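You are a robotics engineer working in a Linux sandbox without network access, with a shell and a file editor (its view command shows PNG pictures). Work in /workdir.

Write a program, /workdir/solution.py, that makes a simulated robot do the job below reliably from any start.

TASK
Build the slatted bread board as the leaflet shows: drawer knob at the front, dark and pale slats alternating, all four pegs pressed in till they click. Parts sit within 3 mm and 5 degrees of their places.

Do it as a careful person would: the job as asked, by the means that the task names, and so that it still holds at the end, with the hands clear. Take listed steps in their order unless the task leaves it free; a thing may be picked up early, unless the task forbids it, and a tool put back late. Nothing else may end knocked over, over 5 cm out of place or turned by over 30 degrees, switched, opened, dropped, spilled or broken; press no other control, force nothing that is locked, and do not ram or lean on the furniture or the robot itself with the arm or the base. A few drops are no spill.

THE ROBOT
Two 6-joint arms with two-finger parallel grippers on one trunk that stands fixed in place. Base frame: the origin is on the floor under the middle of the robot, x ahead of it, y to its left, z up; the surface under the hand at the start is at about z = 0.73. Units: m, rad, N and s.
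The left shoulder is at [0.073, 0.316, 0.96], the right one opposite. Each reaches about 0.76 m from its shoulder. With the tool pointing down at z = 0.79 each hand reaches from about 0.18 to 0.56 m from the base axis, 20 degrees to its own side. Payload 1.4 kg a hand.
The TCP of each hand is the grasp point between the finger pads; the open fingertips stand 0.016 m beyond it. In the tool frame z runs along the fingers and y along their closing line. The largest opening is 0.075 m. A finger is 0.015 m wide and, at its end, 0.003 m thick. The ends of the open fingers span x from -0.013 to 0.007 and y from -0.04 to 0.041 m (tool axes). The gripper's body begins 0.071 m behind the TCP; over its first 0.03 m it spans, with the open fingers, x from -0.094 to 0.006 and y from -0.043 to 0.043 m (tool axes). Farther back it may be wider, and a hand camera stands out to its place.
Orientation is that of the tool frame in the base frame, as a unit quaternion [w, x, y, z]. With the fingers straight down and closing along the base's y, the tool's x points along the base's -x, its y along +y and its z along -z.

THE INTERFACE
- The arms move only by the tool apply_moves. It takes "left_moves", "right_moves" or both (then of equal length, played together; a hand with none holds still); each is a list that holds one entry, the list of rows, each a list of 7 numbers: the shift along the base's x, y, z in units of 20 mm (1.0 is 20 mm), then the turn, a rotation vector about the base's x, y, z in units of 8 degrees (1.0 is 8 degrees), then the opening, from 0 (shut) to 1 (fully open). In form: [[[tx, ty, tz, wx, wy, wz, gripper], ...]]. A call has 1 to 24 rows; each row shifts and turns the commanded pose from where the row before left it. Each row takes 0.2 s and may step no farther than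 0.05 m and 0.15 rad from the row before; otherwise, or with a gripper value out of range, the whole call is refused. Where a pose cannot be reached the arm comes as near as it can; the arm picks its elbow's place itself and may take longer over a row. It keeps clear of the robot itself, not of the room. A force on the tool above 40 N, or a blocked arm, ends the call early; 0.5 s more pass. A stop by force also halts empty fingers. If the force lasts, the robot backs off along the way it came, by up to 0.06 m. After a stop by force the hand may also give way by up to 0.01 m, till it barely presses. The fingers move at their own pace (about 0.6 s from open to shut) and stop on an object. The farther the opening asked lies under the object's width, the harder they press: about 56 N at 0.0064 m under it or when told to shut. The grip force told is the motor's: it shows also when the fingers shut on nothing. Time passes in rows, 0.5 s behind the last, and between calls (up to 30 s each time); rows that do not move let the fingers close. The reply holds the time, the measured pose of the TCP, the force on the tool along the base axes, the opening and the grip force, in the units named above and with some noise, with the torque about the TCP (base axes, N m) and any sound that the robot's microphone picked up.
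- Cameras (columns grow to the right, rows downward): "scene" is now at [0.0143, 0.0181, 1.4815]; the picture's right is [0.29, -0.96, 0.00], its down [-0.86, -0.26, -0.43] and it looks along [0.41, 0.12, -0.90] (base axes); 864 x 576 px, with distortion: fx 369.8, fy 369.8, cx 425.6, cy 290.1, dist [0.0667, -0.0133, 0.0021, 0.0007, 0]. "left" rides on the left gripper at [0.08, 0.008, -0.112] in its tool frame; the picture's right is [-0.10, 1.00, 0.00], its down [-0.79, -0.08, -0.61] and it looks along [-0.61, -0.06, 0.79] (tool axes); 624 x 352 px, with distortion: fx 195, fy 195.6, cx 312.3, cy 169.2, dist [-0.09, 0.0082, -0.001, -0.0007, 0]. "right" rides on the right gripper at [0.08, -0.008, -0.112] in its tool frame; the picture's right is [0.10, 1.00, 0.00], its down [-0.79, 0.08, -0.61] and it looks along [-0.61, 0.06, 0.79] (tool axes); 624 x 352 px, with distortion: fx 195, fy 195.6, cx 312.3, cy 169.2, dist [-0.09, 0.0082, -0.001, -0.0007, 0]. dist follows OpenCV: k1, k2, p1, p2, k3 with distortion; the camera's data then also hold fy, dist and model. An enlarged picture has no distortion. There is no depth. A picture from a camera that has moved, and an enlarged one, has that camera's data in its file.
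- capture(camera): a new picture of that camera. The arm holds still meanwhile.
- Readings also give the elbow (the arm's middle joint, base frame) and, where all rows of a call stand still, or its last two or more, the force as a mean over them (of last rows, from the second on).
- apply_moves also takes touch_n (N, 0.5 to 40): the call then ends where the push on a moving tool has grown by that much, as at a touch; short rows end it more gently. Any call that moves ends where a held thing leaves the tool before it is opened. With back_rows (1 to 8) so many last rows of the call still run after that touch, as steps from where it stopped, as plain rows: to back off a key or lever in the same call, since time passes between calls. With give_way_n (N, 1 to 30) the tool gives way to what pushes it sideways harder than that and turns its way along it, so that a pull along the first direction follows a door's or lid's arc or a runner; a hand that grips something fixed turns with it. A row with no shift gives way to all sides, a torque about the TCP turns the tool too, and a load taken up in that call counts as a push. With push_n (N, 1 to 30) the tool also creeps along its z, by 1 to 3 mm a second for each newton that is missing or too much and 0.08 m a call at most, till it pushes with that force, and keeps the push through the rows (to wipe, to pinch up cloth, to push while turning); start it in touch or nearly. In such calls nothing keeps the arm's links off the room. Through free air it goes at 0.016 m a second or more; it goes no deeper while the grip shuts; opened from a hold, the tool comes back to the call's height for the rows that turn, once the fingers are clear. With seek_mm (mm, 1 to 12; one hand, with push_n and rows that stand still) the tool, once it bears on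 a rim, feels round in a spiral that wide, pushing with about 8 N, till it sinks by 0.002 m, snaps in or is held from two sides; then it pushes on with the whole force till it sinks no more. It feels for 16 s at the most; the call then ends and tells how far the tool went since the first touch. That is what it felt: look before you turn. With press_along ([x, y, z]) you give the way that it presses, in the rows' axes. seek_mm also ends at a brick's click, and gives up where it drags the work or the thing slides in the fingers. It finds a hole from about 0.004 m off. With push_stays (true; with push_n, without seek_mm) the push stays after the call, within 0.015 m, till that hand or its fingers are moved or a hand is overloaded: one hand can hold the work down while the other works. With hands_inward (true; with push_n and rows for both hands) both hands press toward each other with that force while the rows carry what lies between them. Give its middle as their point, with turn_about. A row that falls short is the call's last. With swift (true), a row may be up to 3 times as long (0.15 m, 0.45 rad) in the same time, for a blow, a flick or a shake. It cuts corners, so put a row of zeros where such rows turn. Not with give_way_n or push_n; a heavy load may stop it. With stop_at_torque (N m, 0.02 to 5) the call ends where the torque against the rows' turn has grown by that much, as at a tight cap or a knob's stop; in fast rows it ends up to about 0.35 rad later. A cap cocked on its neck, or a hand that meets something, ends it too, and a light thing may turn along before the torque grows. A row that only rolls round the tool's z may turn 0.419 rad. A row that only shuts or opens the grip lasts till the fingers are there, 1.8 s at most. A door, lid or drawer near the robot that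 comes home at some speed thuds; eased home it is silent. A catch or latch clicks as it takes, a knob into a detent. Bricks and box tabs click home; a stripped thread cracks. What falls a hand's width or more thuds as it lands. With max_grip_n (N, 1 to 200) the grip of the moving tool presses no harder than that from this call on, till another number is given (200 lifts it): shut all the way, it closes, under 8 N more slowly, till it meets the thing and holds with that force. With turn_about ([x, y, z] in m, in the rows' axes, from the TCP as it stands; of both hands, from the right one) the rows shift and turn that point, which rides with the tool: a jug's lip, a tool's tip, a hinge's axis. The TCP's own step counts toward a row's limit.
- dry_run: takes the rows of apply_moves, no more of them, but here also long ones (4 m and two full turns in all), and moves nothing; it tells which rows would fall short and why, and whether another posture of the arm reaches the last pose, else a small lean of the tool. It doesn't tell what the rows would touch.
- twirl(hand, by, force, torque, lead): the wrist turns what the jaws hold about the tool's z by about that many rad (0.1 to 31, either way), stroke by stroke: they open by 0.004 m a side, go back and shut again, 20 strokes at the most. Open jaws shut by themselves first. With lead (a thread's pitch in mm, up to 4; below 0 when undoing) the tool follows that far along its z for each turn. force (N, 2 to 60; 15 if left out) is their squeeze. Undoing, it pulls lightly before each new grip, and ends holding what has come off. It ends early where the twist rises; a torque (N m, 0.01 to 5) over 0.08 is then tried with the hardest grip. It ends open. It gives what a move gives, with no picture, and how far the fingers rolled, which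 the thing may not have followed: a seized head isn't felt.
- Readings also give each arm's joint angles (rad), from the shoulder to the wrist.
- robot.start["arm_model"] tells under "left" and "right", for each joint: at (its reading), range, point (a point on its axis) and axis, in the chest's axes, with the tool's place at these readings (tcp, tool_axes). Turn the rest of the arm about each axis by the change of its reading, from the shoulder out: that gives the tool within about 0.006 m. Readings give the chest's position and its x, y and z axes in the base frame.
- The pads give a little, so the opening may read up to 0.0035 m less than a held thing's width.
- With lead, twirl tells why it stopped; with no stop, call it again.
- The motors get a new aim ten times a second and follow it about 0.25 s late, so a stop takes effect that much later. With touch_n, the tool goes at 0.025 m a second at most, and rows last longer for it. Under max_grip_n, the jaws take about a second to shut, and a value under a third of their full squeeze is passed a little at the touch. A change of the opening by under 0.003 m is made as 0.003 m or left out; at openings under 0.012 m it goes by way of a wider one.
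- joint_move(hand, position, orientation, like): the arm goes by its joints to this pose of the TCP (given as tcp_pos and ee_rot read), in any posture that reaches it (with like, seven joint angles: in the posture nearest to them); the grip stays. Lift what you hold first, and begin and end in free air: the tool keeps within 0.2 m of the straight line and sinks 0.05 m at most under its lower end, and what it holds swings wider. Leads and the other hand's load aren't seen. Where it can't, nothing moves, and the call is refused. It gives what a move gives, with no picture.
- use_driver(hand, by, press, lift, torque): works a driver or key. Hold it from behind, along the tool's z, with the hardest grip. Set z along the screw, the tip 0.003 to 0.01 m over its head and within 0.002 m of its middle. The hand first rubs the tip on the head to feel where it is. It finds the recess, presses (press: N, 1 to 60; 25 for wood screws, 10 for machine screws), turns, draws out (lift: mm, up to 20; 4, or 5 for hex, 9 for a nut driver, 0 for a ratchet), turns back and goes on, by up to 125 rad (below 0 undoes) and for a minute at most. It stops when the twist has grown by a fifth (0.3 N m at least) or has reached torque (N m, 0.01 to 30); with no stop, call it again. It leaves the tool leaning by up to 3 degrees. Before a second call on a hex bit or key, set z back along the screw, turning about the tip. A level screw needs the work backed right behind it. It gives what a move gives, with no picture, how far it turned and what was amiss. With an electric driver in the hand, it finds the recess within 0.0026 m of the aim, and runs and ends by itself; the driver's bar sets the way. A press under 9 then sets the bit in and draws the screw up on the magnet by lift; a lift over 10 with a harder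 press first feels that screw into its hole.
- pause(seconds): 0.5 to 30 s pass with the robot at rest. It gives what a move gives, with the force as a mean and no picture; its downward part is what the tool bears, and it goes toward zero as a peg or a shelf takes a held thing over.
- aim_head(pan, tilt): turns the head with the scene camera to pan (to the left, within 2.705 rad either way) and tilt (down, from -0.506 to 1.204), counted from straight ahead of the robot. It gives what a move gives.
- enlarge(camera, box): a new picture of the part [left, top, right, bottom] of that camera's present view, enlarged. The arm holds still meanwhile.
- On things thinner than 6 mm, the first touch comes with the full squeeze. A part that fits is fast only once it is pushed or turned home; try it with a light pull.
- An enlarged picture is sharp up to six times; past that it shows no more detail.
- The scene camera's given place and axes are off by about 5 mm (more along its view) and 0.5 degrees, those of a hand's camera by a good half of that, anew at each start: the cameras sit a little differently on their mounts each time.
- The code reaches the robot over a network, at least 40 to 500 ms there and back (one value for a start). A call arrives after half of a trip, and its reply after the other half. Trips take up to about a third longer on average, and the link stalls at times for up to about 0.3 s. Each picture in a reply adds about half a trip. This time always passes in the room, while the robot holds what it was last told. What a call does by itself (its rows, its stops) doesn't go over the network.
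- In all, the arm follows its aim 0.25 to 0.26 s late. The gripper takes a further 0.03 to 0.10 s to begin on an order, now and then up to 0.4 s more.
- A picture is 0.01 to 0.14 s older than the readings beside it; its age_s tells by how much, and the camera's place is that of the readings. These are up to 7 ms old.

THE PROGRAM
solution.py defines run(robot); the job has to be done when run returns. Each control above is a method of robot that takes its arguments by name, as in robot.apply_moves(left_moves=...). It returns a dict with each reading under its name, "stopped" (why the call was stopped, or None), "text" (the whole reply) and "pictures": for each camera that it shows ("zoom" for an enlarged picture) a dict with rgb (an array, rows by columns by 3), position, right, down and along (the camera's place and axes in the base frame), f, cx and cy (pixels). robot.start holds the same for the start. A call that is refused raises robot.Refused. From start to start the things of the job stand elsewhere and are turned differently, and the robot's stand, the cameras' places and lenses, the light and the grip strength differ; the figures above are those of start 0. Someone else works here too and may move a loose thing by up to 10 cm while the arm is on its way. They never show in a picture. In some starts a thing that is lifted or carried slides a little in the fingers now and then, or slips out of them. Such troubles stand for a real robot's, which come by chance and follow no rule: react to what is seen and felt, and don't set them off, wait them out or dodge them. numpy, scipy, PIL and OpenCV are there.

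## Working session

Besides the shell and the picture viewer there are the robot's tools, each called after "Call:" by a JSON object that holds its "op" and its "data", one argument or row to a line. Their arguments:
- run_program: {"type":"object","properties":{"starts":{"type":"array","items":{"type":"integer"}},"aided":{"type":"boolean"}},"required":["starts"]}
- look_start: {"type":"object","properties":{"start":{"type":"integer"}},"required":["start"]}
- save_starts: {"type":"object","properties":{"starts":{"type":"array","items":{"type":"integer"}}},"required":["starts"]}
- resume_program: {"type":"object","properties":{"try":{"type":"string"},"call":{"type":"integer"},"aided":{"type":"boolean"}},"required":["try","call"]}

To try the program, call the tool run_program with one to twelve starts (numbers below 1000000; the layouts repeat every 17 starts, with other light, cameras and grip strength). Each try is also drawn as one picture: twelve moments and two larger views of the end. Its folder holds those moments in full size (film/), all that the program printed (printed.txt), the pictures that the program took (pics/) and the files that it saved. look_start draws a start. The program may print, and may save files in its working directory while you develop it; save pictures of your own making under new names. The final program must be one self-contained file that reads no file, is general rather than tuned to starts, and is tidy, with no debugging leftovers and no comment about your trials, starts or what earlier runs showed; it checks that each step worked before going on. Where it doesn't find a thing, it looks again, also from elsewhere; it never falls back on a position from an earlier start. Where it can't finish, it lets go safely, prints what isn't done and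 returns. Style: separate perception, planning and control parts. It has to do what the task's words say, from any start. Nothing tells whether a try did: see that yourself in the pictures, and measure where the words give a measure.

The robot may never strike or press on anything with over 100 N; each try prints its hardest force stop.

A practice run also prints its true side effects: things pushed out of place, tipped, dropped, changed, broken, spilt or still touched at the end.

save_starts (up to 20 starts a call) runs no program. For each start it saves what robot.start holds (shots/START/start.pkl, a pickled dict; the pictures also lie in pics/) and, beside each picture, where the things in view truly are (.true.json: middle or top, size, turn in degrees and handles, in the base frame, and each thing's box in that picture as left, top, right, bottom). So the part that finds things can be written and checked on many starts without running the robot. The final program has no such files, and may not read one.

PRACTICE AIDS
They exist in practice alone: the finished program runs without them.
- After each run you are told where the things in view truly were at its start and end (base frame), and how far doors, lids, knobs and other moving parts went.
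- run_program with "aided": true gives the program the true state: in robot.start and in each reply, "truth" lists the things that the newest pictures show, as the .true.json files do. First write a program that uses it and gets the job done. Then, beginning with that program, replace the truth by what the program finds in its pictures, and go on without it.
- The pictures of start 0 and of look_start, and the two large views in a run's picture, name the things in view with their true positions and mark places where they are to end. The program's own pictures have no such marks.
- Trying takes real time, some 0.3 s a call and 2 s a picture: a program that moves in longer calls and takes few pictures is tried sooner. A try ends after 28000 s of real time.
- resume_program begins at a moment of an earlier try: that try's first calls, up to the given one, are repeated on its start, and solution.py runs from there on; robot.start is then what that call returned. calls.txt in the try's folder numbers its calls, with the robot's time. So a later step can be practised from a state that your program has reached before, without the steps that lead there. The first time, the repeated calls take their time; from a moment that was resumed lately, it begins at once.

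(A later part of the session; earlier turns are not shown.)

```bash
cd /workdir; cat src/60_skills.py
```

```text
# ---------------------------------------------------------------------------
# Control: taking, fitting, sliding and pressing parts
# ---------------------------------------------------------------------------

PARKING = {"left": (0.45, -0.5, 1.45, 1.25, 0, 0), "right": (0, -0.5, 1.45, 1.25, 0, 0)}
TOOL_DOWN = turn(y=np.pi)
DOWNWARD = np.r_[-UP, 0, 0, 0]
CARRIED = spread((0.4, 0.3, 0.8), (0.4, 0.9, 0.4))
PRESSES = (12, 17, 20, 20, 22, 22, 24, 24, 26, 26, 26, 26)  # N
# Where a peg feels for the rail's hole under the keeper, along the base's x and y
PECKS = np.array([(0.3, 0), (0.3, 0), (1.7, 0), (-1.1, 0), (0.3, 1.3), (0.3, -1.3), (0.3, 0), (3, 0), (-2.5, 0),
                  (1.5, 1.2), (-1, -1.2), (1.5, -1.2), (-1, 1.2), (4.5, 0), (-4, 0)]) * MM
POISE, PEG_PLAY = 4.5 * MM, 0.5 * MM

# A gate is a rim that a part has to pass, with ways through it (best first) and the height under
# which the part is through (both heights in mm over its seat). Each stage of a way gives the place
# of the part's lowest corner (mm across, along and over the rim), how far the part is tipped toward
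# that corner (degrees along and across) and how far it is swung about its middle. The corner
# goes in first and slides up to the walls, which then guide the rest.
Gate = namedtuple("Gate", "rim ways through")
END_FIRST = [(0, -2.5, 2, 2.5, 0, 0), (0, -2.5, -6, 2.5, 0, 0), (0, 2.5, -6, 2.5, 0, 0),
             (0, 2.5, -7, 0, 0, 0), (0, 0.5, -11, 0, 0, 0)]
SIDE_FIRST = [(-3, -4, 3, 4, 0, 0), (-3, -4, -7, 4, 0, 0), (-3, 5, -7, 4, 0, 0),
              (-3, 5, -8, 0, 0, 0), (-3, 1, -14, 0, 0, 0)]
RIM_FIRST = [(-2.2, 0, 1.5, 0, 14, 0), (-2.2, 0, -3, 0, 14, 0), (3.5, 0, -3, 0, 14, 0),
             (3.5, 2, -3.5, 0, 12, 0), (3.5, -2, -4, 0, 9, 0), (2.5, 1.5, -4.5, 0, 5, 0),
             (1.5, -1, -5, 0, 2, 0), (0, 0, -7.5, 0, 0, 0)]


def corner_first(inset, roll):
    return [(-inset, -3, 1.5, 3, roll, 0), (-inset, -3, -4, 3, roll, 0), (2.5 - inset, 4.5, -4.5, 3, roll, 0),
            (0.5 - inset, 3, -4, -0.3, roll, 0), (3.5, 2.5, -4.3, -0.3, roll, 0), (3.5, 2.5, -4.5, 0, 18, 0),
            (3.5, 2.5, -5.2, 0, 14, 1.2), (3.5, 2.5, -6.2, 0, 11, -1.2), (3, 2, -7.5, 0, 7, 1.2),
            (3, 2, -8, 0, 3, -1.2), (1, 1, -9, 0, 0, 0), (0, 0, -13.5, 0, 0, 0)]


def straight(top, depth):
    return [(0, 0, top, 0, 0, 0), (0, 0, -depth, 0, 0, 0)]


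PEG_SET = 30
HOLD_OFF = 14 * MM
ONTO_DOWELS = Gate(DOWEL_HEIGHT, [straight(1.5, DOWEL_HEIGHT + 1.5)], 2.5)
INTO_NOTCHES = Gate(NOTCH_DEPTH, [corner_first(4.5, 28), corner_first(3, 20)], 2.3)
GATES = {
    "rail": [ONTO_DOWELS],
    "back": [Gate(RAIL_HEIGHT, [END_FIRST], RAIL_HEIGHT - 6.5), ONTO_DOWELS],
    "drawer": [Gate(RAIL_HEIGHT, [SIDE_FIRST], RAIL_HEIGHT - 8), Gate(0, [straight(1.5, 2)], 4)],
    "dark": [INTO_NOTCHES],
    "pale": [INTO_NOTCHES],
    "keeper": [Gate(0, [straight(5, 0)], 7)],
}
THROUGH_KEEPER = Gate(KEEPER_TOP - PEG_SET, [RIM_FIRST], KEEPER_TOP - PEG_SET - 3.8)
INTO_HOLDER = Gate(HOLDER_HEIGHT - 12, [RIM_FIRST], HOLDER_HEIGHT - 12 - 3.8)

# One gate on a part's way, with the body that has the gate and the part's seat in that body's frame
Leg = namedtuple("Leg", "host seat gate")


def ends_of(part):
    """The middles of the two ends of a part's underside, or a peg's tip, in its own frame."""
    if part.kind == "peg":
        return np.zeros((1, 3))
    low, high = part.shape.bounds
    along = np.abs(GRIPS[part.kind].site[:3, 1]) * (high - low) / 2
    return (low + high) / 2 * (1, 1, 0) + np.array([-along, along])


def miss_of(part, goal):
    """How far a part's ends are from their places at a goal, in the room's axes."""
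    return carry(part.T, ends_of(part)) - carry(goal, ends_of(part))


class Skills:
    def __init__(self, hands, table, eyes, planner):
        self.hands, self.table, self.eyes, self.planner = hands, table, eyes, planner
        self.attempt = None

    def travel(self, hand, goal):
        hand.follow(self.planner.route(hand, goal))

    def park(self, hand):
        if not hand.parked:
            self.travel(hand, hand.model.true(hand.model.kinematics.forward(np.array(PARKING[hand.side]))))
            hand.parked = True

    def engage(self, hand):
        """Clears the other arm away, and trues this one up if that is still to do."""
        for other in self.hands:
            if other is not hand:
                self.park(other)
        if hand.calibrated:
            return
        side = 1 if hand.side == "left" else -1
        x, y, _ = self.table.base.centre
        hand.opening = FULL_OPENING
        for shift, z, yaw in ((0.05, 0.87, 0), (0.1, 0.85, -50)):
            goal = flat_pose(min(x - 0.07, 0.42), y + side * shift, z, side * yaw * DEG) @ TOOL_DOWN
            while hand.model.room(goal) < 0.1:
                goal = shifted(goal, 0.01 * unit(hand.model.kinematics.foot - goal[:3, 3]) * (1, 1, 0))
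            self.travel(hand, goal)
            self.eyes.look(hand)
            if not hand.calibrated and self.eyes.find_fingers(hand):
                hand.calibrated = True
                self.eyes.look(hand)

    def withdraw(self, hand):
        """From wherever a step was broken off: puts back what the hand holds, and parks it."""
        if hand.parked:
            return
        hand.relax()
        if not hand.load and hand.opening == 0 and hand.width > 3 * MM:
            hand.set_opening(min(hand.width + 6 * MM, FULL_OPENING))
        if hand.frame.T[2, 3] < TABLE_Z + 0.12:
            hand.play(paced([hand.aim, shifted(hand.aim, UP * 35 * MM)], 12 * MM))
        if hand.load:
            self.put_down(hand, self.planner.rest_for(hand))
        self.park(hand)

    def release(self, hand):
        """The last resort: lowers the load onto whatever is under it, and lets go."""
        part = hand.load
        if not part:
            return
        others = [b for b in self.table.obstacles() if b is not part]
        points = carry(part.T, SKINS[part.kind])
        drop = (points[:, 2] - heights(others, points[:, :2])).min()
        hand.trace([shifted(hand.aim, UP * -max(drop, 0))])
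        self.let_go(hand, None)

    def search(self, kind):
        """Looks over the table from above the mats and the board, till a loose part of a kind is found."""
        table = self.table
        places = [body.centre for body in table.of_kind("mat", "base")]
        for (x, y, _), heading in itertools.product(places, (70, -70)):
            T = flat_pose(min(x, 0.45), y, 0.9, heading * DEG) @ TOOL_DOWN
            hand = max(self.hands, key=lambda h: h.model.room(T))
            if hand.model.room(T) > 0:
                self.engage(hand)
                self.travel(hand, T)
                self.eyes.search(hand)
                if table.loose(kind):
                    return
        raise Setback("no %s was found" % kind)

    # -- taking -------------------------------------------------------------

    def grip(self, move):
        """Looks at a part from above it, goes down round it and shuts the fingers."""
        hand, part, planner, eyes = move.hand, move.part, self.planner, self.eyes
        self.engage(hand)
        T = planner.rolled(part, move.grasp, move.roll)
        self.attempt = hand, T
        hand.opening = planner.opening_for(part, T, move.width) or move.width + LETTING_GO
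        self.travel(hand, shifted(T, UP * HOVER))
        low = part.corners[:, 2].max() + 5 * MM - carry(T, (0, 0, TIP))[2]
        subject = part.chain()[-1]
        level = subject.kind == "peg" or np.abs(subject.T[2, :3]).max() > 0.9999
        for height, shift in ((low, 3), (0, 1)):
            view = eyes.look(hand)
            doubt = leeway(subject, shift, 0.6 * shift) if level else spread(shift, 0.5 * shift)
            if not eyes.find_part(hand, view, subject, doubt, () if level else eyes.tiles):
                part.misses += 1
                raise Setback("the %s isn't where it was" % part.kind)
            if height:
                eyes.mind_neighbours(hand, view)
            T = planner.rolled(part, move.grasp, move.roll)
            hand.go(shifted(T, UP * height), 12 * MM)
        hand.settle(T, PADS[None, :3, 3], 1.2 * MM, 2)
        hand.set_opening(0.0)
        note("shut", hand.width / MM, offset(T, hand.frame.T) / spread(1, 1))
        if not -3.5 * MM < hand.width - move.width < 2.5 * MM:
            part.misses += 1
            raise Setback("the fingers missed the %s" % part.kind)
        part.misses = 0

    def take(self, move):
        hand, part = move.hand, move.part
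        self.grip(move)
        part.ride_on(hand.frame)
        part.local = self.squared(part, move.grasp)
        hand.load, hand.load_width = part, move.width
        start = hand.aim
        free = shifted(start, UP * (32 if part.kind == "peg" else 10) * MM)
        hand.follow([[start, free], [free, shifted(start, UP * HOVER)]], 14 * MM)
        doubt = spread((2, 0.6, 1.2), (1 + abs(move.roll) / 3, 1.2, 0.6))
        self.eyes.find_load(hand, [self.eyes.look(hand)], doubt)

    @staticmethod
    def squared(part, grasp):
        """A part's pose in the hand once the pads have squared it up."""
        change = offset(PADS, part.local @ grasp @ PADS)
        if part.kind == "peg":
            change[3:] = 0
        return PADS @ nudge(change * (1, 0, 1, 0, 1, 0)) @ inverse(PADS) @ inverse(grasp)

    # -- putting ------------------------------------------------------------

    def bring(self, hand, T, tolerance, tries):
        """Holds the load at a pose in free air."""
        part = hand.load
        hand.settle(T @ inverse(part.local), carry(part.local, ends_of(part)), tolerance, tries)

    def lead(self, hand, poses, step=3 * MM):
        hand.trace([T @ inverse(hand.load.local) for T in poses], step)

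    def let_go(self, hand, parent):
        part = hand.load
        part.ride_on(parent)
        hand.load = None
        hand.set_opening(hand.load_width + LETTING_GO)
        rise = max(part.corners[:, 2].max() + 8 * MM - carry(hand.frame.T, (0, 0, TIP))[2], 15 * MM)
        hand.go(shifted(hand.aim, UP * rise), 10 * MM)
        return part

    def put_down(self, hand, rest):
        part = hand.load
        self.attempt = hand, rest @ inverse(part.local)
        if part.kind == "peg" and rest[2, 2] > 0.9:
            return self.put_in_holder(hand, rest)
        above = shifted(rest, UP * 22 * MM)
        self.travel(hand, above @ inverse(part.local))
        self.eyes.find_load(hand, [self.eyes.look(hand)], CARRIED)
        self.bring(hand, above, 1.5 * MM, 2)
        down = shifted(rest, UP * -2 * MM) @ inverse(part.local)
        hand.play(paced([hand.aim, down], 5 * MM, ease=False), touch_n=10)
        self.let_go(hand, None).put(rest)

    def put_in_holder(self, hand, rest):
        holder = self.table.nearest("holder", rest[:3, 3])
        self.insert(hand, [Leg(holder, pose(UP * 12 * MM, inverse(holder.T) @ rest), INTO_HOLDER)])
        self.let_go(hand, None).put(rest)

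    def put_in(self, hand, seat):
        """Fits the load to the board and lets go of it."""
        part, base = hand.load, self.table.base
        self.attempt = hand, base.T @ seat @ inverse(part.local)
        if part.kind == "peg":
            self.set_peg(hand, seat)
        else:
            self.insert(hand, [Leg(base, seat, gate) for gate in GATES[part.kind]])
        self.let_go(hand, base)
        part.local = seat.copy()
        if part.kind == "peg":
            self.eyes.find_depth(part, [self.eyes.look(hand, without=[part])], hand.bodies)

    def set_peg(self, hand, seat):
        """Leads a peg through the keeper, which lies loose and slides with it, into the rail."""
        keeper = self.table.nearest("keeper", (self.table.base.T @ seat)[:3, 3])
        over_hole = inverse(keeper.local) @ seat
        over_hole[:2, 3] = 0, np.sign(over_hole[1, 3]) * HOLE_Y * MM
        leg = Leg(keeper, over_hole, THROUGH_KEEPER)
        keeper.trusted = False
        try:
            self.insert(hand, [leg], lambda: self.peck(hand, leg, seat))
        finally:
            keeper.trusted = True
        far_hole = carry(keeper.local, -over_hole[:3, 3] * (1, 1, 0))
        along = (seat[:3, 3] - far_hole) * np.sign(over_hole[1, 3])
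        keeper.local = flat_pose(*seat[:2, 3], RAIL_TOP * MM, np.arctan2(-along[0], along[1])) @ pose(
            -over_hole[:3, 3] * (1, 1, 0))

    def peck(self, hand, leg, seat):
        """With a peg in the keeper's hole: draws that over the rail's, and dips till the peg sinks.

        The keeper shows where the peg is better than the peg does, since its height is known.
        """
        peg, keeper, goal = hand.load, leg.host, self.table.base.T @ seat
        axes, rail_top = self.table.base.T[:2, :2], (RAIL_TOP - PEG_SET) * MM
        pinned = any(abs(b.local[0, 3] - seat[0, 3]) < 10 * MM for b in self.table.board() if b.kind == "peg")
        aim, gaps, play = pose((*peg.T[:2, 3], goal[2, 3] + rail_top + POISE), goal), [], np.zeros(2)
        for aside in PECKS:
            self.bring(hand, aim, MM, 2)
            for _ in range(2):
                from_above = self.sight(hand, keeper, True)[1:]
                gaps.append((keeper.T @ leg.seat - peg.T)[:2, 3])
                if np.linalg.norm(gaps[0]) > 7 * MM or np.linalg.norm(gaps[-1] - gaps[0]) > 4 * MM:
                    return False
                self.eyes.refit(hand, from_above, keeper)
                hole, before = (keeper.local @ leg.seat - seat)[:2, 3], peg.T[:2, 3]
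                step = axes @ ((aside - hole - play) * (1, 0.3 if pinned else 1))
                note("peck", aside / MM, "hole", hole / MM, "gap", gaps[-1] / MM, "play", play / MM)
                if np.linalg.norm(step) < 0.7 * MM:
                    break
                aim[:2, 3] = before + step
                self.bring(hand, aim, 0.5 * MM, 3)
                play = play + (peg.T[:2, 3] - before) @ axes
                play *= PEG_PLAY / max(np.linalg.norm(play), PEG_PLAY)
            if self.dip(hand) and self.is_below(hand, goal, rail_top - 2 * MM):
                self.lead(hand, [pose((*peg.T[:2, 3], goal[2, 3] - MM), goal)])
                return True
            aim[2, 3] = np.clip(peg.T[2, 3] - goal[2, 3] - rail_top, -2.5 * MM, 2.5 * MM) + goal[2, 3] + rail_top + POISE
        return False

    def dip(self, hand):
        """Lowers a peg in short steps for as long as it follows; harder pushes would swing it in the fingers."""
        heights = []
        for step in (4, 2.5, 2.5, 2.5):
            hand.trace([shifted(hand.aim, UP * -step * MM)], 2.5 * MM)
            heights.append(hand.load.T[2, 3])
            lag = heights[-1] - heights[0] + 2.2 * MM * (len(heights) - 1)
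            note("dip", (hand.load.T[:3, 3] - self.table.base.T[:3, 3]) @ self.table.base.T[:3, :3] / MM, lag / MM, hand.reply[hand.side + "_wrist_force"])
            if lag > 1.6 * MM:
                return False
        return True

    def insert(self, hand, legs, finish=lambda: True):
        """Brings the load through its gates to its seat, with a fresh start if it bears on a rim."""
        part, first = hand.load, legs[0]
        for attempt in range(4):
            ways = [self.way_in(hand, leg, attempt if leg is first else 0) for leg in legs]
            self.line_up(hand, first, ways[0], attempt > 0)
            if all(self.pass_gate(hand, *pair, attempt) for pair in zip(legs, ways)) and finish():
                return
            height = miss_of(part, first.host.T @ first.seat)[:, 2].min()
            hand.trace([shifted(hand.aim, UP * ((first.gate.rim + 17) * MM - height))], 6 * MM)
        raise Setback("the %s didn't go in" % part.kind)

    def way_in(self, hand, leg, attempt):
        """The load's poses at the stages of a gate, in the seat's frame.

        The end at the hand's camera goes first. Later attempts take another corner and a wider sweep.
        """
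        part, grasp, goal = hand.load, inverse(hand.load.local), leg.host.T @ leg.seat
        ways = np.array(leg.gate.ways, float) * np.r_[np.full(2, 1.4 if attempt > 1 else 1), 1, 1, 1, 1]
        if part.kind == "peg":
            heading = np.arctan2(-grasp[0, 1], grasp[1, 1])
            corners = [(turn(z=heading + k * np.pi / 2), np.array([4 * MM, 0, 0]), 1, 1) for k in (0, 2, 1, 3)]
        else:
            axes = pose(R=GRIPS[part.kind].site)
            half = np.abs(carry(inverse(axes), part.shape.corners)).max(0)
            end = np.sign(carry(inverse(part.T @ axes), hand.camera.T[:3, 3])[1])
            corners = [(axes, half * (side, end, 0), side, end) for side in ((1, -1) if ways[0, 0, 4] else (1,))]
        options = []
        for (k, (axes, corner, side, end)), (rank, stages) in itertools.product(enumerate(corners), enumerate(ways)):
            way = np.array([axes @ pose(corner + np.array([side * across, end * along, leg.gate.rim + up]) * MM)
                            @ turn(x=-end * pitch * DEG) @ turn(y=side * roll * DEG) @ pose(-corner)
                            @ turn(z=swing * DEG) @ inverse(axes)
                            for across, along, up, pitch, roll, swing in stages])
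            tools = goal @ np.array([shifted(way[0], UP * HOLD_OFF), *way]) @ grasp
            room = hand.model.room(tools).min()
            fits = room > 0 and self.planner.clear(tools[len(tools) // 3], hand.load_width, [part])
            outward, _, upward = tools[0, :3, 2]
            merit = min(room, 0.15) - 0.06 * (k > 1) - 0.1 * rank - 0.03 * upward - 0.04 * outward * (len(ways) > 1)
            options.append((fits and room > 0.05, fits, merit, way))
        options.sort(key=lambda option: option[:3], reverse=True)
        return options[attempt % max(sum(option[0] for option in options), 1)][-1]

    def line_up(self, hand, leg, way, again):
        """Holds the load over its first gate and measures both from there."""
        part = hand.load
        T = shifted(leg.host.T @ leg.seat @ way[0], UP * HOLD_OFF)
        if np.linalg.norm(offset(part.T, T)[:3]) < 40 * MM and miss_of(part, T)[:, 2].min() > -5 * MM and (
                np.linalg.norm(offset(part.T, T)[3:]) < 35 * DEG):
            hand.go(T @ inverse(part.local), 15 * MM)
        else:
            self.travel(hand, T @ inverse(part.local))
        self.gauge(hand, self.sight(hand, leg.host, False), 6 * MM * (again and part.kind != "peg"))

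    def sight(self, hand, host, close):
        """Measures what the load is to go into; gives the hand's picture and, if it is of use, the scene's."""
        part, base, eyes, box = hand.load, self.table.base, self.eyes, WIDE_VIEW
        if close:
            ends = carry(part.T, ends_of(part))
            near = ends[np.linalg.norm(ends - hand.camera.T[:3, 3], axis=1).argmin()]
            if part.kind == "drawer":
                near = near + part.T[:3, :3] @ (0, -0.08, 0)
            around = np.array(list(itertools.product((-0.02, 0.02), (-0.02, 0.02), (-0.015, 0.015))))
            box = eyes.close_box(hand, np.vstack([near + around, hand.frame.T[:3, 3]]))
        view, found = eyes.look(hand, box), True
        if host is base or (base in host.chain() and not close):
            found = eyes.find_part(hand, view, base, leeway(base, 0.7, 0.15) if close else leeway(base, 2, 0.5))
        from_above = eyes.second_view(hand)
        if not (found or from_above):
            raise Setback("the base isn't where it was")
        if host is not base and not any(eyes.find_part(hand, view, host, leeway(host, *doubt))
                                        for doubt in ((2, 0.5), (6, 2.5))):
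            raise Setback("the %s isn't where it was" % host.kind)
        return [view] + from_above

    def gauge(self, hand, views, slid=0.0):
        """Measures the load, which may have slid along itself."""
        kind = hand.load.kind
        if not self.eyes.find_load(hand, views, CARRIED * (2 if kind == "peg" else 1) + (slid, 0, 0, 0, 0, 0)):
            raise Setback("the %s has shifted in the fingers" % kind)

    def pass_gate(self, hand, leg, way, attempt):
        """Leads the load through a gate; at a plain one it also feels about for the opening."""
        part, (host, seat, gate) = hand.load, leg
        self.bring(hand, shifted(host.T @ seat @ way[0], UP * 2.5 * MM), 1.2 * MM, 2)
        self.gauge(hand, self.sight(hand, host, True))
        way = host.T @ seat @ way
        self.bring(hand, way[0], 0.6 * MM, 3)
        note("aimed", miss_of(part, way[0]) / MM)
        self.lead(hand, way[1:], 2.5 * MM)
        through = (gate.through + 0.3 * attempt) * MM
        if self.is_below(hand, host.T @ seat, through):
            return True
        if len(way) > 2 or not gate.rim:
            return False
        touching = shifted(way[0], UP * -4.5 * MM)
        middle = carry(touching, ends_of(part)).mean(0)
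        self.lead(hand, [pose(middle + radius * np.array([np.cos(a), np.sin(a), 0]))
                         @ turn(z=radius / 0.15 * np.sin(2.5 * a)) @ pose(-middle) @ touching
                         for a, radius in zip(np.arange(36) * np.pi / 3, np.linspace(1.5, 4.5, 36) * MM)]
                  + [touching, way[-1]], 5 * MM)
        return self.is_below(hand, host.T @ seat, through)

    def is_below(self, hand, goal, height):
        """Whether the load is seen to have sunk to some height over a goal.

        The soft arm's readings hide much of a blockage, and a bar pivots between the pads:
        so it is judged by a picture, and near the grip.
        """
        part = hand.load
        note("felt", miss_of(part, goal) / MM)
        self.eyes.look(hand, bent=True)
        points = np.zeros((1, 3))
        if part.kind != "peg":
            along, gripped = GRIPS[part.kind].site[:3, 1], (inverse(part.local) @ PADS)[:3, 3]
            points = np.array([gripped - 0.04 * along, gripped + 0.04 * along, points[0]])
        miss = carry(part.T, points) - carry(goal, points)
        note("gate", height / MM, miss / MM)
        return miss[:, 2].max() < height and np.linalg.norm(miss[:, :2], axis=1).max() < 8 * MM

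    # -- sliding and pressing -------------------------------------------------

    def slide(self, move, body, goal, tolerance):
        """Grips a part and slides the body that it belongs to over what it rests on.

        The soft arm is led by the pull that the step before took, but never leans on the body.
        """
        hand, kinematics, pads = move.hand, move.hand.model.kinematics, PADS[:3, 3]
        self.grip(move)
        level, hold = body.T[2, 3], inverse(body.T) @ hand.frame.T
        gripped, way = carry(hold, pads) * (1, 1, 0), offset(body.T, goal)
        for _ in range(int(np.linalg.norm(way[:2]) / (12 * MM) + abs(way[5]) / (5 * DEG)) + 14):
            pull = kinematics.wrench(hand.frame.T, hand.aim, pads)
            note("slid", way / spread(1, 1), pull[:3], pull[3:] * 10, hand.reply[hand.side + "_wrist_force"])
            if np.linalg.norm(way[:2]) + 0.1 * abs(way[5]) < tolerance:
                break
            if np.abs(offset(hand.frame.T, hand.aim)[3:]).max() > 22 * DEG:
                raise Setback("the %s doesn't slide" % body.kind)
            pull[2] = -1.5
            share = 1 / max(np.linalg.norm(way[:2]) / (12 * MM) + abs(way[5]) / (5 * DEG), 1)
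            hand.trace([kinematics.aim_for(between(body.T, goal, share) @ hold, pull, pads)], 6 * MM)
            x, y, _ = carry(hand.frame.T, pads)
            body.put(flat_pose(x, y, level, yaw_of(hand.frame.T @ inverse(hold))) @ pose(-gripped))
            way = offset(body.T, goal)
        hand.trace([shifted(body.T @ hold, UP * -MM)])
        hand.set_opening(move.width + 2 * LETTING_GO)
        hand.go(shifted(hand.aim, UP * HOVER), 15 * MM)

    def press(self, peg):
        """Presses a peg's head with the shut fingertips till it clicks; tells if it did.

        A peg that leans jams, so the fingertips are watched and steered to stay over its hole.
        """
        base, eyes = self.table.base, self.eyes
        peg.local[2, 3] = PEG_SET * MM
        hand, T = self.planner.press_for(peg)
        self.attempt, hold = (hand, T), inverse(peg.T) @ T
        self.engage(hand)
        hand.opening = 0.0
        self.travel(hand, shifted(T, UP * 25 * MM))
        for height in (11 * MM, 6 * MM):
            eyes.find_part(hand, eyes.look(hand, without=[peg]), base, leeway(base, 2, 0.5))
            hand.settle(shifted(peg.T @ hold, UP * height), FINGERTIP[None], 0.8 * MM, 3)
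        T, aside, depth = peg.T @ hold, np.zeros(2), PEG_SET * MM
        head = carry(T, FINGERTIP)
        note("press", hand.side, hand.model.kinematics.joints(T))
        hand.play([hand.aim] * 12, push_n=4, press_along=[0, 0, -1])
        for force in PRESSES:
            felt = carry(hand.frame.T, FINGERTIP) - head
            eyes.look(hand, without=[peg], bent=True)
            seen = carry(hand.frame.T, FINGERTIP) - head
            note("pressing", force, "felt", felt / MM, "seen", seen / MM, "aside", aside / MM, hand.reply[hand.side + "_wrist_force"])
            if np.linalg.norm(seen[:2]) > 8 * MM:
                break
            aside, depth = np.clip(aside - 1.5 * seen[:2], -12 * MM, 12 * MM), PEG_SET * MM + seen[2]
            touching = shifted(T, (*aside, felt[2]))
            hand.trace([hand.model.kinematics.aim_for(touching, force * DOWNWARD, FINGERTIP)], 4 * MM)
            if hand.heard_click():
                depth = PEG_Z * MM
                break
        hand.relax()
        hand.go(shifted(hand.aim, UP * 25 * MM), 10 * MM)
        peg.local[2, 3] = depth
        if depth < (PEG_Z + 1) * MM:
            return True
        hand.mishaps.append(T)
        return False
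```

```bash
cd /workdir; cat src/70_job.py
```

```text
# ---------------------------------------------------------------------------
# The job
# ---------------------------------------------------------------------------

# seats: the poses, in the base's frame, in which a part may be left at this place
Place = namedtuple("Place", "name kind seats")


def place(name, kind, xyz, yaws):
    return Place(name, kind, np.array([flat_pose(*np.array(xyz) * MM, yaw * DEG) for yaw in yaws]))


SIDES = (("right", 1), ("left", -1))
STEPS = [
    [place(side + " rail", "rail", (s * RAIL_X, 0, BASE_TOP), [90 + 90 * s]) for side, s in SIDES],
    [place("back rail", "back", (0, BACK_Y, BASE_TOP), (90, -90))],
    [place("drawer", "drawer", (0, -0.4, BASE_TOP), [0])],
    [place("dark slat %d" % (k + 4), "dark", (0, k * NOTCH_PITCH, SLAT_Z), (90, -90)) for k in (3, 1, -1, -3)],
    [place("pale slat %d" % (k + 4), "pale", (0, k * NOTCH_PITCH, SLAT_Z), (90, -90)) for k in (2, 0, -2)],
    [place(side + " keeper", "keeper", (s * RAIL_X, 0, RAIL_TOP), (0, 180)) for side, s in SIDES],
    [place("%s %s peg" % (end, side), "peg", (s * RAIL_X, e * HOLE_Y, PEG_SET), range(0, 360, 10))
     for end, e in (("back", 1), ("front", -1)) for side, s in SIDES],
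]
# Parts that nothing locates, and between which bounds their ends may be seen, in mm along the base's x and y.
# Rails confine the drawer on three sides, and the pegs draw a keeper into its place.
SLIDING = {"drawer": ((-3.5, -1.9), (3.5, 3.8)), "keeper": ((-5.5, -5.5), (5.5, 5.5))}
HEAD_AIMS = ((0.15, 1.1), (0.0, 1.0), (0.35, 1.0), (0.15, 1.2))
PATIENCE, MOST_SETBACKS = 7, 40


def note(*words):
    pass


class Job:
    def __init__(self, robot):
        self.robot = robot
        self.hands = [Hand(robot, side) for side in ("left", "right")]
        self.table = Table()
        self.eyes = Eyes(robot, self.hands, self.table)
        self.planner = Planner(self.hands, self.table)
        self.skills = Skills(self.hands, self.table, self.eyes, self.planner)
        self.head_aims, self.trouble, self.tows = itertools.cycle(HEAD_AIMS), None, 0
        self.done, self.checked, self.clicked = {}, set(), set()

    def open_places(self, step):
        return [spot for spot in step if spot.name not in self.done]

    # -- keeping track --------------------------------------------------------

    def take_stock(self):
        """Clears the hands away and brings the model of the table up to date."""
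        for hand in self.hands:
            self.skills.withdraw(hand)
        if self.table.base is None:
            self.eyes.aim_head(*next(self.head_aims))
            if not self.eyes.first_survey():
                raise Setback("the mats or the base weren't found")
        else:
            if not self.eyes.view_table(whole=True):
                raise Setback("the board wasn't found")
            self.check_parts()
            self.eyes.survey()
            for spot in next(filter(None, map(self.open_places, STEPS)), ()):
                self.recognise(spot)
        self.table.bound()

    def inspect(self):
        for hand in self.hands:
            self.skills.park(hand)
        self.skills.attempt = None
        if not (self.eyes.view_table(whole=False) and self.check_parts()):
            raise Setback("a part isn't in its place")

    def check_parts(self):
        """Measures the parts that are new or could have moved; those out of place count as loose again."""
        all_well = True
        for spot in itertools.chain(*STEPS):
            part = self.done.get(spot.name)
            if part is None or (spot.name in self.checked and part.kind not in ("peg", *SLIDING)):
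                continue
            if self.is_seated(part, spot):
                self.checked.add(spot.name)
                continue
            all_well = False
            del self.done[spot.name]
            self.checked.discard(spot.name)
            self.clicked.discard(spot.name)
            part.ride_on(None)
        return all_well

    def is_seated(self, part, spot):
        known = spot.name in self.checked
        if part.kind == "peg":
            share = self.eyes.find_depth(part, self.eyes.tiles)
            return share > (0.25 if known else 0.45) and part.local[2, 3] < (RAIL_TOP - 4) * MM
        before, unmoved = part.local, self.eyes.support_for(part)
        share = self.eyes.stray_of(part)
        if share < 0.5 or (known and unmoved > share - 0.1):
            part.local = before
            return known and unmoved > 0.3
        seat, miss = self.nearest_seat(part, spot)
        if part.kind in SLIDING:
            low, high = np.array(SLIDING[part.kind]) * MM
            return ((miss[:, :2] > low) & (miss[:, :2] < high)).all()
        seen, part.local = part.local, seat.copy()
        if np.abs(miss).max() < 2.5 * MM or self.eyes.support_for(part) > share - 0.1:
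            return True
        part.local = seen
        return False

    def nearest_seat(self, part, spot):
        """The seat that a part is nearest to, and how far its ends are off along the base's axes."""
        base = self.table.base.T
        return min(((seat, miss_of(part, base @ seat) @ base[:3, :3]) for seat in spot.seats),
                   key=lambda pair: np.abs(pair[1]).max())

    def recognise(self, spot):
        """A part that was lost on its way may have come to sit in its place."""
        table = self.table
        if spot.kind == "peg" and len(table.of_kind("peg")) < KIT["peg"]:
            peg = Body("peg", spot.seats[0], table.base)
            table.bodies.append(peg)
            if self.eyes.find_depth(peg, self.eyes.tiles) < 0.55:
                table.bodies.remove(peg)
            elif peg.local[2, 3] < (RAIL_TOP - 4) * MM:
                self.done[spot.name] = peg
            else:
                peg.ride_on(None)
        for part in table.loose(spot.kind) if spot.kind != "peg" else ():
            if np.abs(self.nearest_seat(part, spot)[1]).max() < 1.8 * MM:
                part.ride_on(table.base)
                self.done[spot.name] = part

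    # -- building ---------------------------------------------------------------

    def parts_for(self, spots):
        """The loose parts to choose from; one that lies on the board has to be cleared first."""
        table, kind = self.table, spots[0].kind
        if not table.loose(kind):
            self.skills.search(kind)
        parts = sorted(table.loose(kind), key=lambda b: b.centre[0])
        astray = [b for b in parts if footprint_has(table.base, b.centre, 10 * MM)]
        there = (table.base.T @ spots[0].seats[0])[:3, 3]
        return [min(astray, key=lambda b: np.linalg.norm(b.centre - there))] if astray else parts

    def fill(self, spots):
        """Takes a part to one of these places, or to where it can be taken better."""
        table, planner, skills = self.table, self.planner, self.skills
        parts = self.parts_for(spots)
        if spots[0].kind in SLIDING and self.slide_home(parts[0], spots[0]):
            return
        options = [(planner.move_for(parts, table.base.T @ s.seats), s) for s in spots]
        options = [option for option in options if option[0]]
        if not options:
            raise Setback("no way was found to fit the " + spots[0].name)
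        move, spot = max(options, key=lambda option: option[0].cost)
        hand, part = move.hand, move.part
        note("MOVE", spot.name, hand.side, move.cost, move.roll, move.rest is not None, "w", move.width / MM, "p", angle_between(-move.grasp[:3, 2], UP) / DEG)
        skills.take(move)
        goals = table.base.T @ spot.seats if move.rest is None else move.rest[None]
        k = planner.goal_for(hand, goals)
        if k is None:
            skills.put_down(hand, planner.rest_for(hand))
        elif move.rest is not None:
            skills.put_down(hand, move.rest)
        else:
            skills.put_in(hand, spot.seats[k])
            self.done[spot.name] = part

    def slide_home(self, part, spot):
        """Slides a part that lies flat close by its place; tells if it is such a one."""
        goal = self.table.base.T @ self.nearest_seat(part, spot)[0]
        near = (np.abs(offset(goal, part.T)) < spread((20, 40, 2), (1.5, 1.5, 12))).all()
        move = near and self.planner.direct(part, goal[None])
        if move:
            note("SLIDE", spot.name, offset(goal, part.T) / spread(1, 1))
            self.skills.slide(move, part, goal, 1.2 * MM)
            part.ride_on(self.table.base)
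            self.done[spot.name] = part
        return bool(move)

    def draw_board_near(self):
        """Slides the board toward the robot, by a rail, till both arms can work on all of it."""
        table, base = self.table, self.table.base
        mats = table.of_kind("mat")
        front = min(mat.corners[:, 0].min() for mat in mats)
        heading = np.mean([yaw_of(mat.T) for mat in mats])
        middle = np.mean([mat.T[:2, 3] for mat in mats], 0)
        x = max(0.39, front + 0.085)
        goal = flat_pose(x, middle[1] + (x - middle[0]) * np.tan(heading), TABLE_Z, heading - np.pi / 2)
        way = offset(base.T, goal)
        if abs(way[1]) < 15 * MM * (1 + self.tows) and abs(way[5]) < 7 * DEG * (1 + self.tows):
            return
        moves = (self.planner.direct(rail, (goal @ rail.local)[None], TOWING_GRASPS)
                 for rail in table.of_kind("rail"))
        move = min(filter(None, moves), key=lambda m: m.cost, default=None)
        if move:
            note("DRAG", move.hand.side, move.cost, way / spread(1, 1))
            self.checked.clear()
            self.tows += 1
            self.skills.slide(move, base, goal, 9 * MM)
            self.inspect()

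    def build(self):
        for number, step in enumerate(STEPS):
            if all(spot.name in self.checked for spot in step):
                continue
            if number == 1 and self.open_places(step):
                self.draw_board_near()
            for _ in range(3 * len(step)):
                spots = self.open_places(step)
                if spots:
                    self.fill(spots if number == 0 else spots[:1])
            if self.open_places(step):
                raise Setback("a part couldn't be brought to its place")
            self.inspect()
        for spot in STEPS[-1]:
            if spot.name not in self.clicked and self.skills.press(self.done[spot.name]):
                self.clicked.add(spot.name)
        self.inspect()
        if len(self.clicked) < len(STEPS[-1]):
            raise Setback("a peg didn't click")

    def work(self):
        """Builds on till the board is done, or setbacks come with no progress between them."""
        best, in_a_row = 0, 0
        for _ in range(MOST_SETBACKS):
            try:
                self.take_stock()
                self.build()
                return True
            except (Setback, self.robot.Refused) as setback:
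                note("SETBACK", setback)
                self.trouble = setback
            if self.skills.attempt:
                hand, T = self.skills.attempt
                hand.mishaps.append(T)
                self.skills.attempt = None
            progress = len(self.done) + len(self.checked) + len(self.clicked)
            best, in_a_row = max(best, progress), 1 if progress > best else in_a_row + 1
            if in_a_row == PATIENCE:
                break
        return False

    def give_up(self):
        for hand in self.hands:
            for step in (self.skills.withdraw, self.skills.release, self.skills.withdraw):
                try:
                    step(hand)
                except (Setback, self.robot.Refused):
                    continue
        left = [spot.name for spot in itertools.chain(*STEPS) if spot.name not in self.checked]
        left += ["pressing the " + spot.name for spot in STEPS[-1] if spot.name not in self.clicked]
        print("Stopped, because %s. Not done: %s." % (self.trouble, ", ".join(left) or "the last check"))


def run(robot):
    job = Job(robot)
    if job.work():
        print("The bread board is built, and all four pegs have clicked.")
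    else:
        job.give_up()
```

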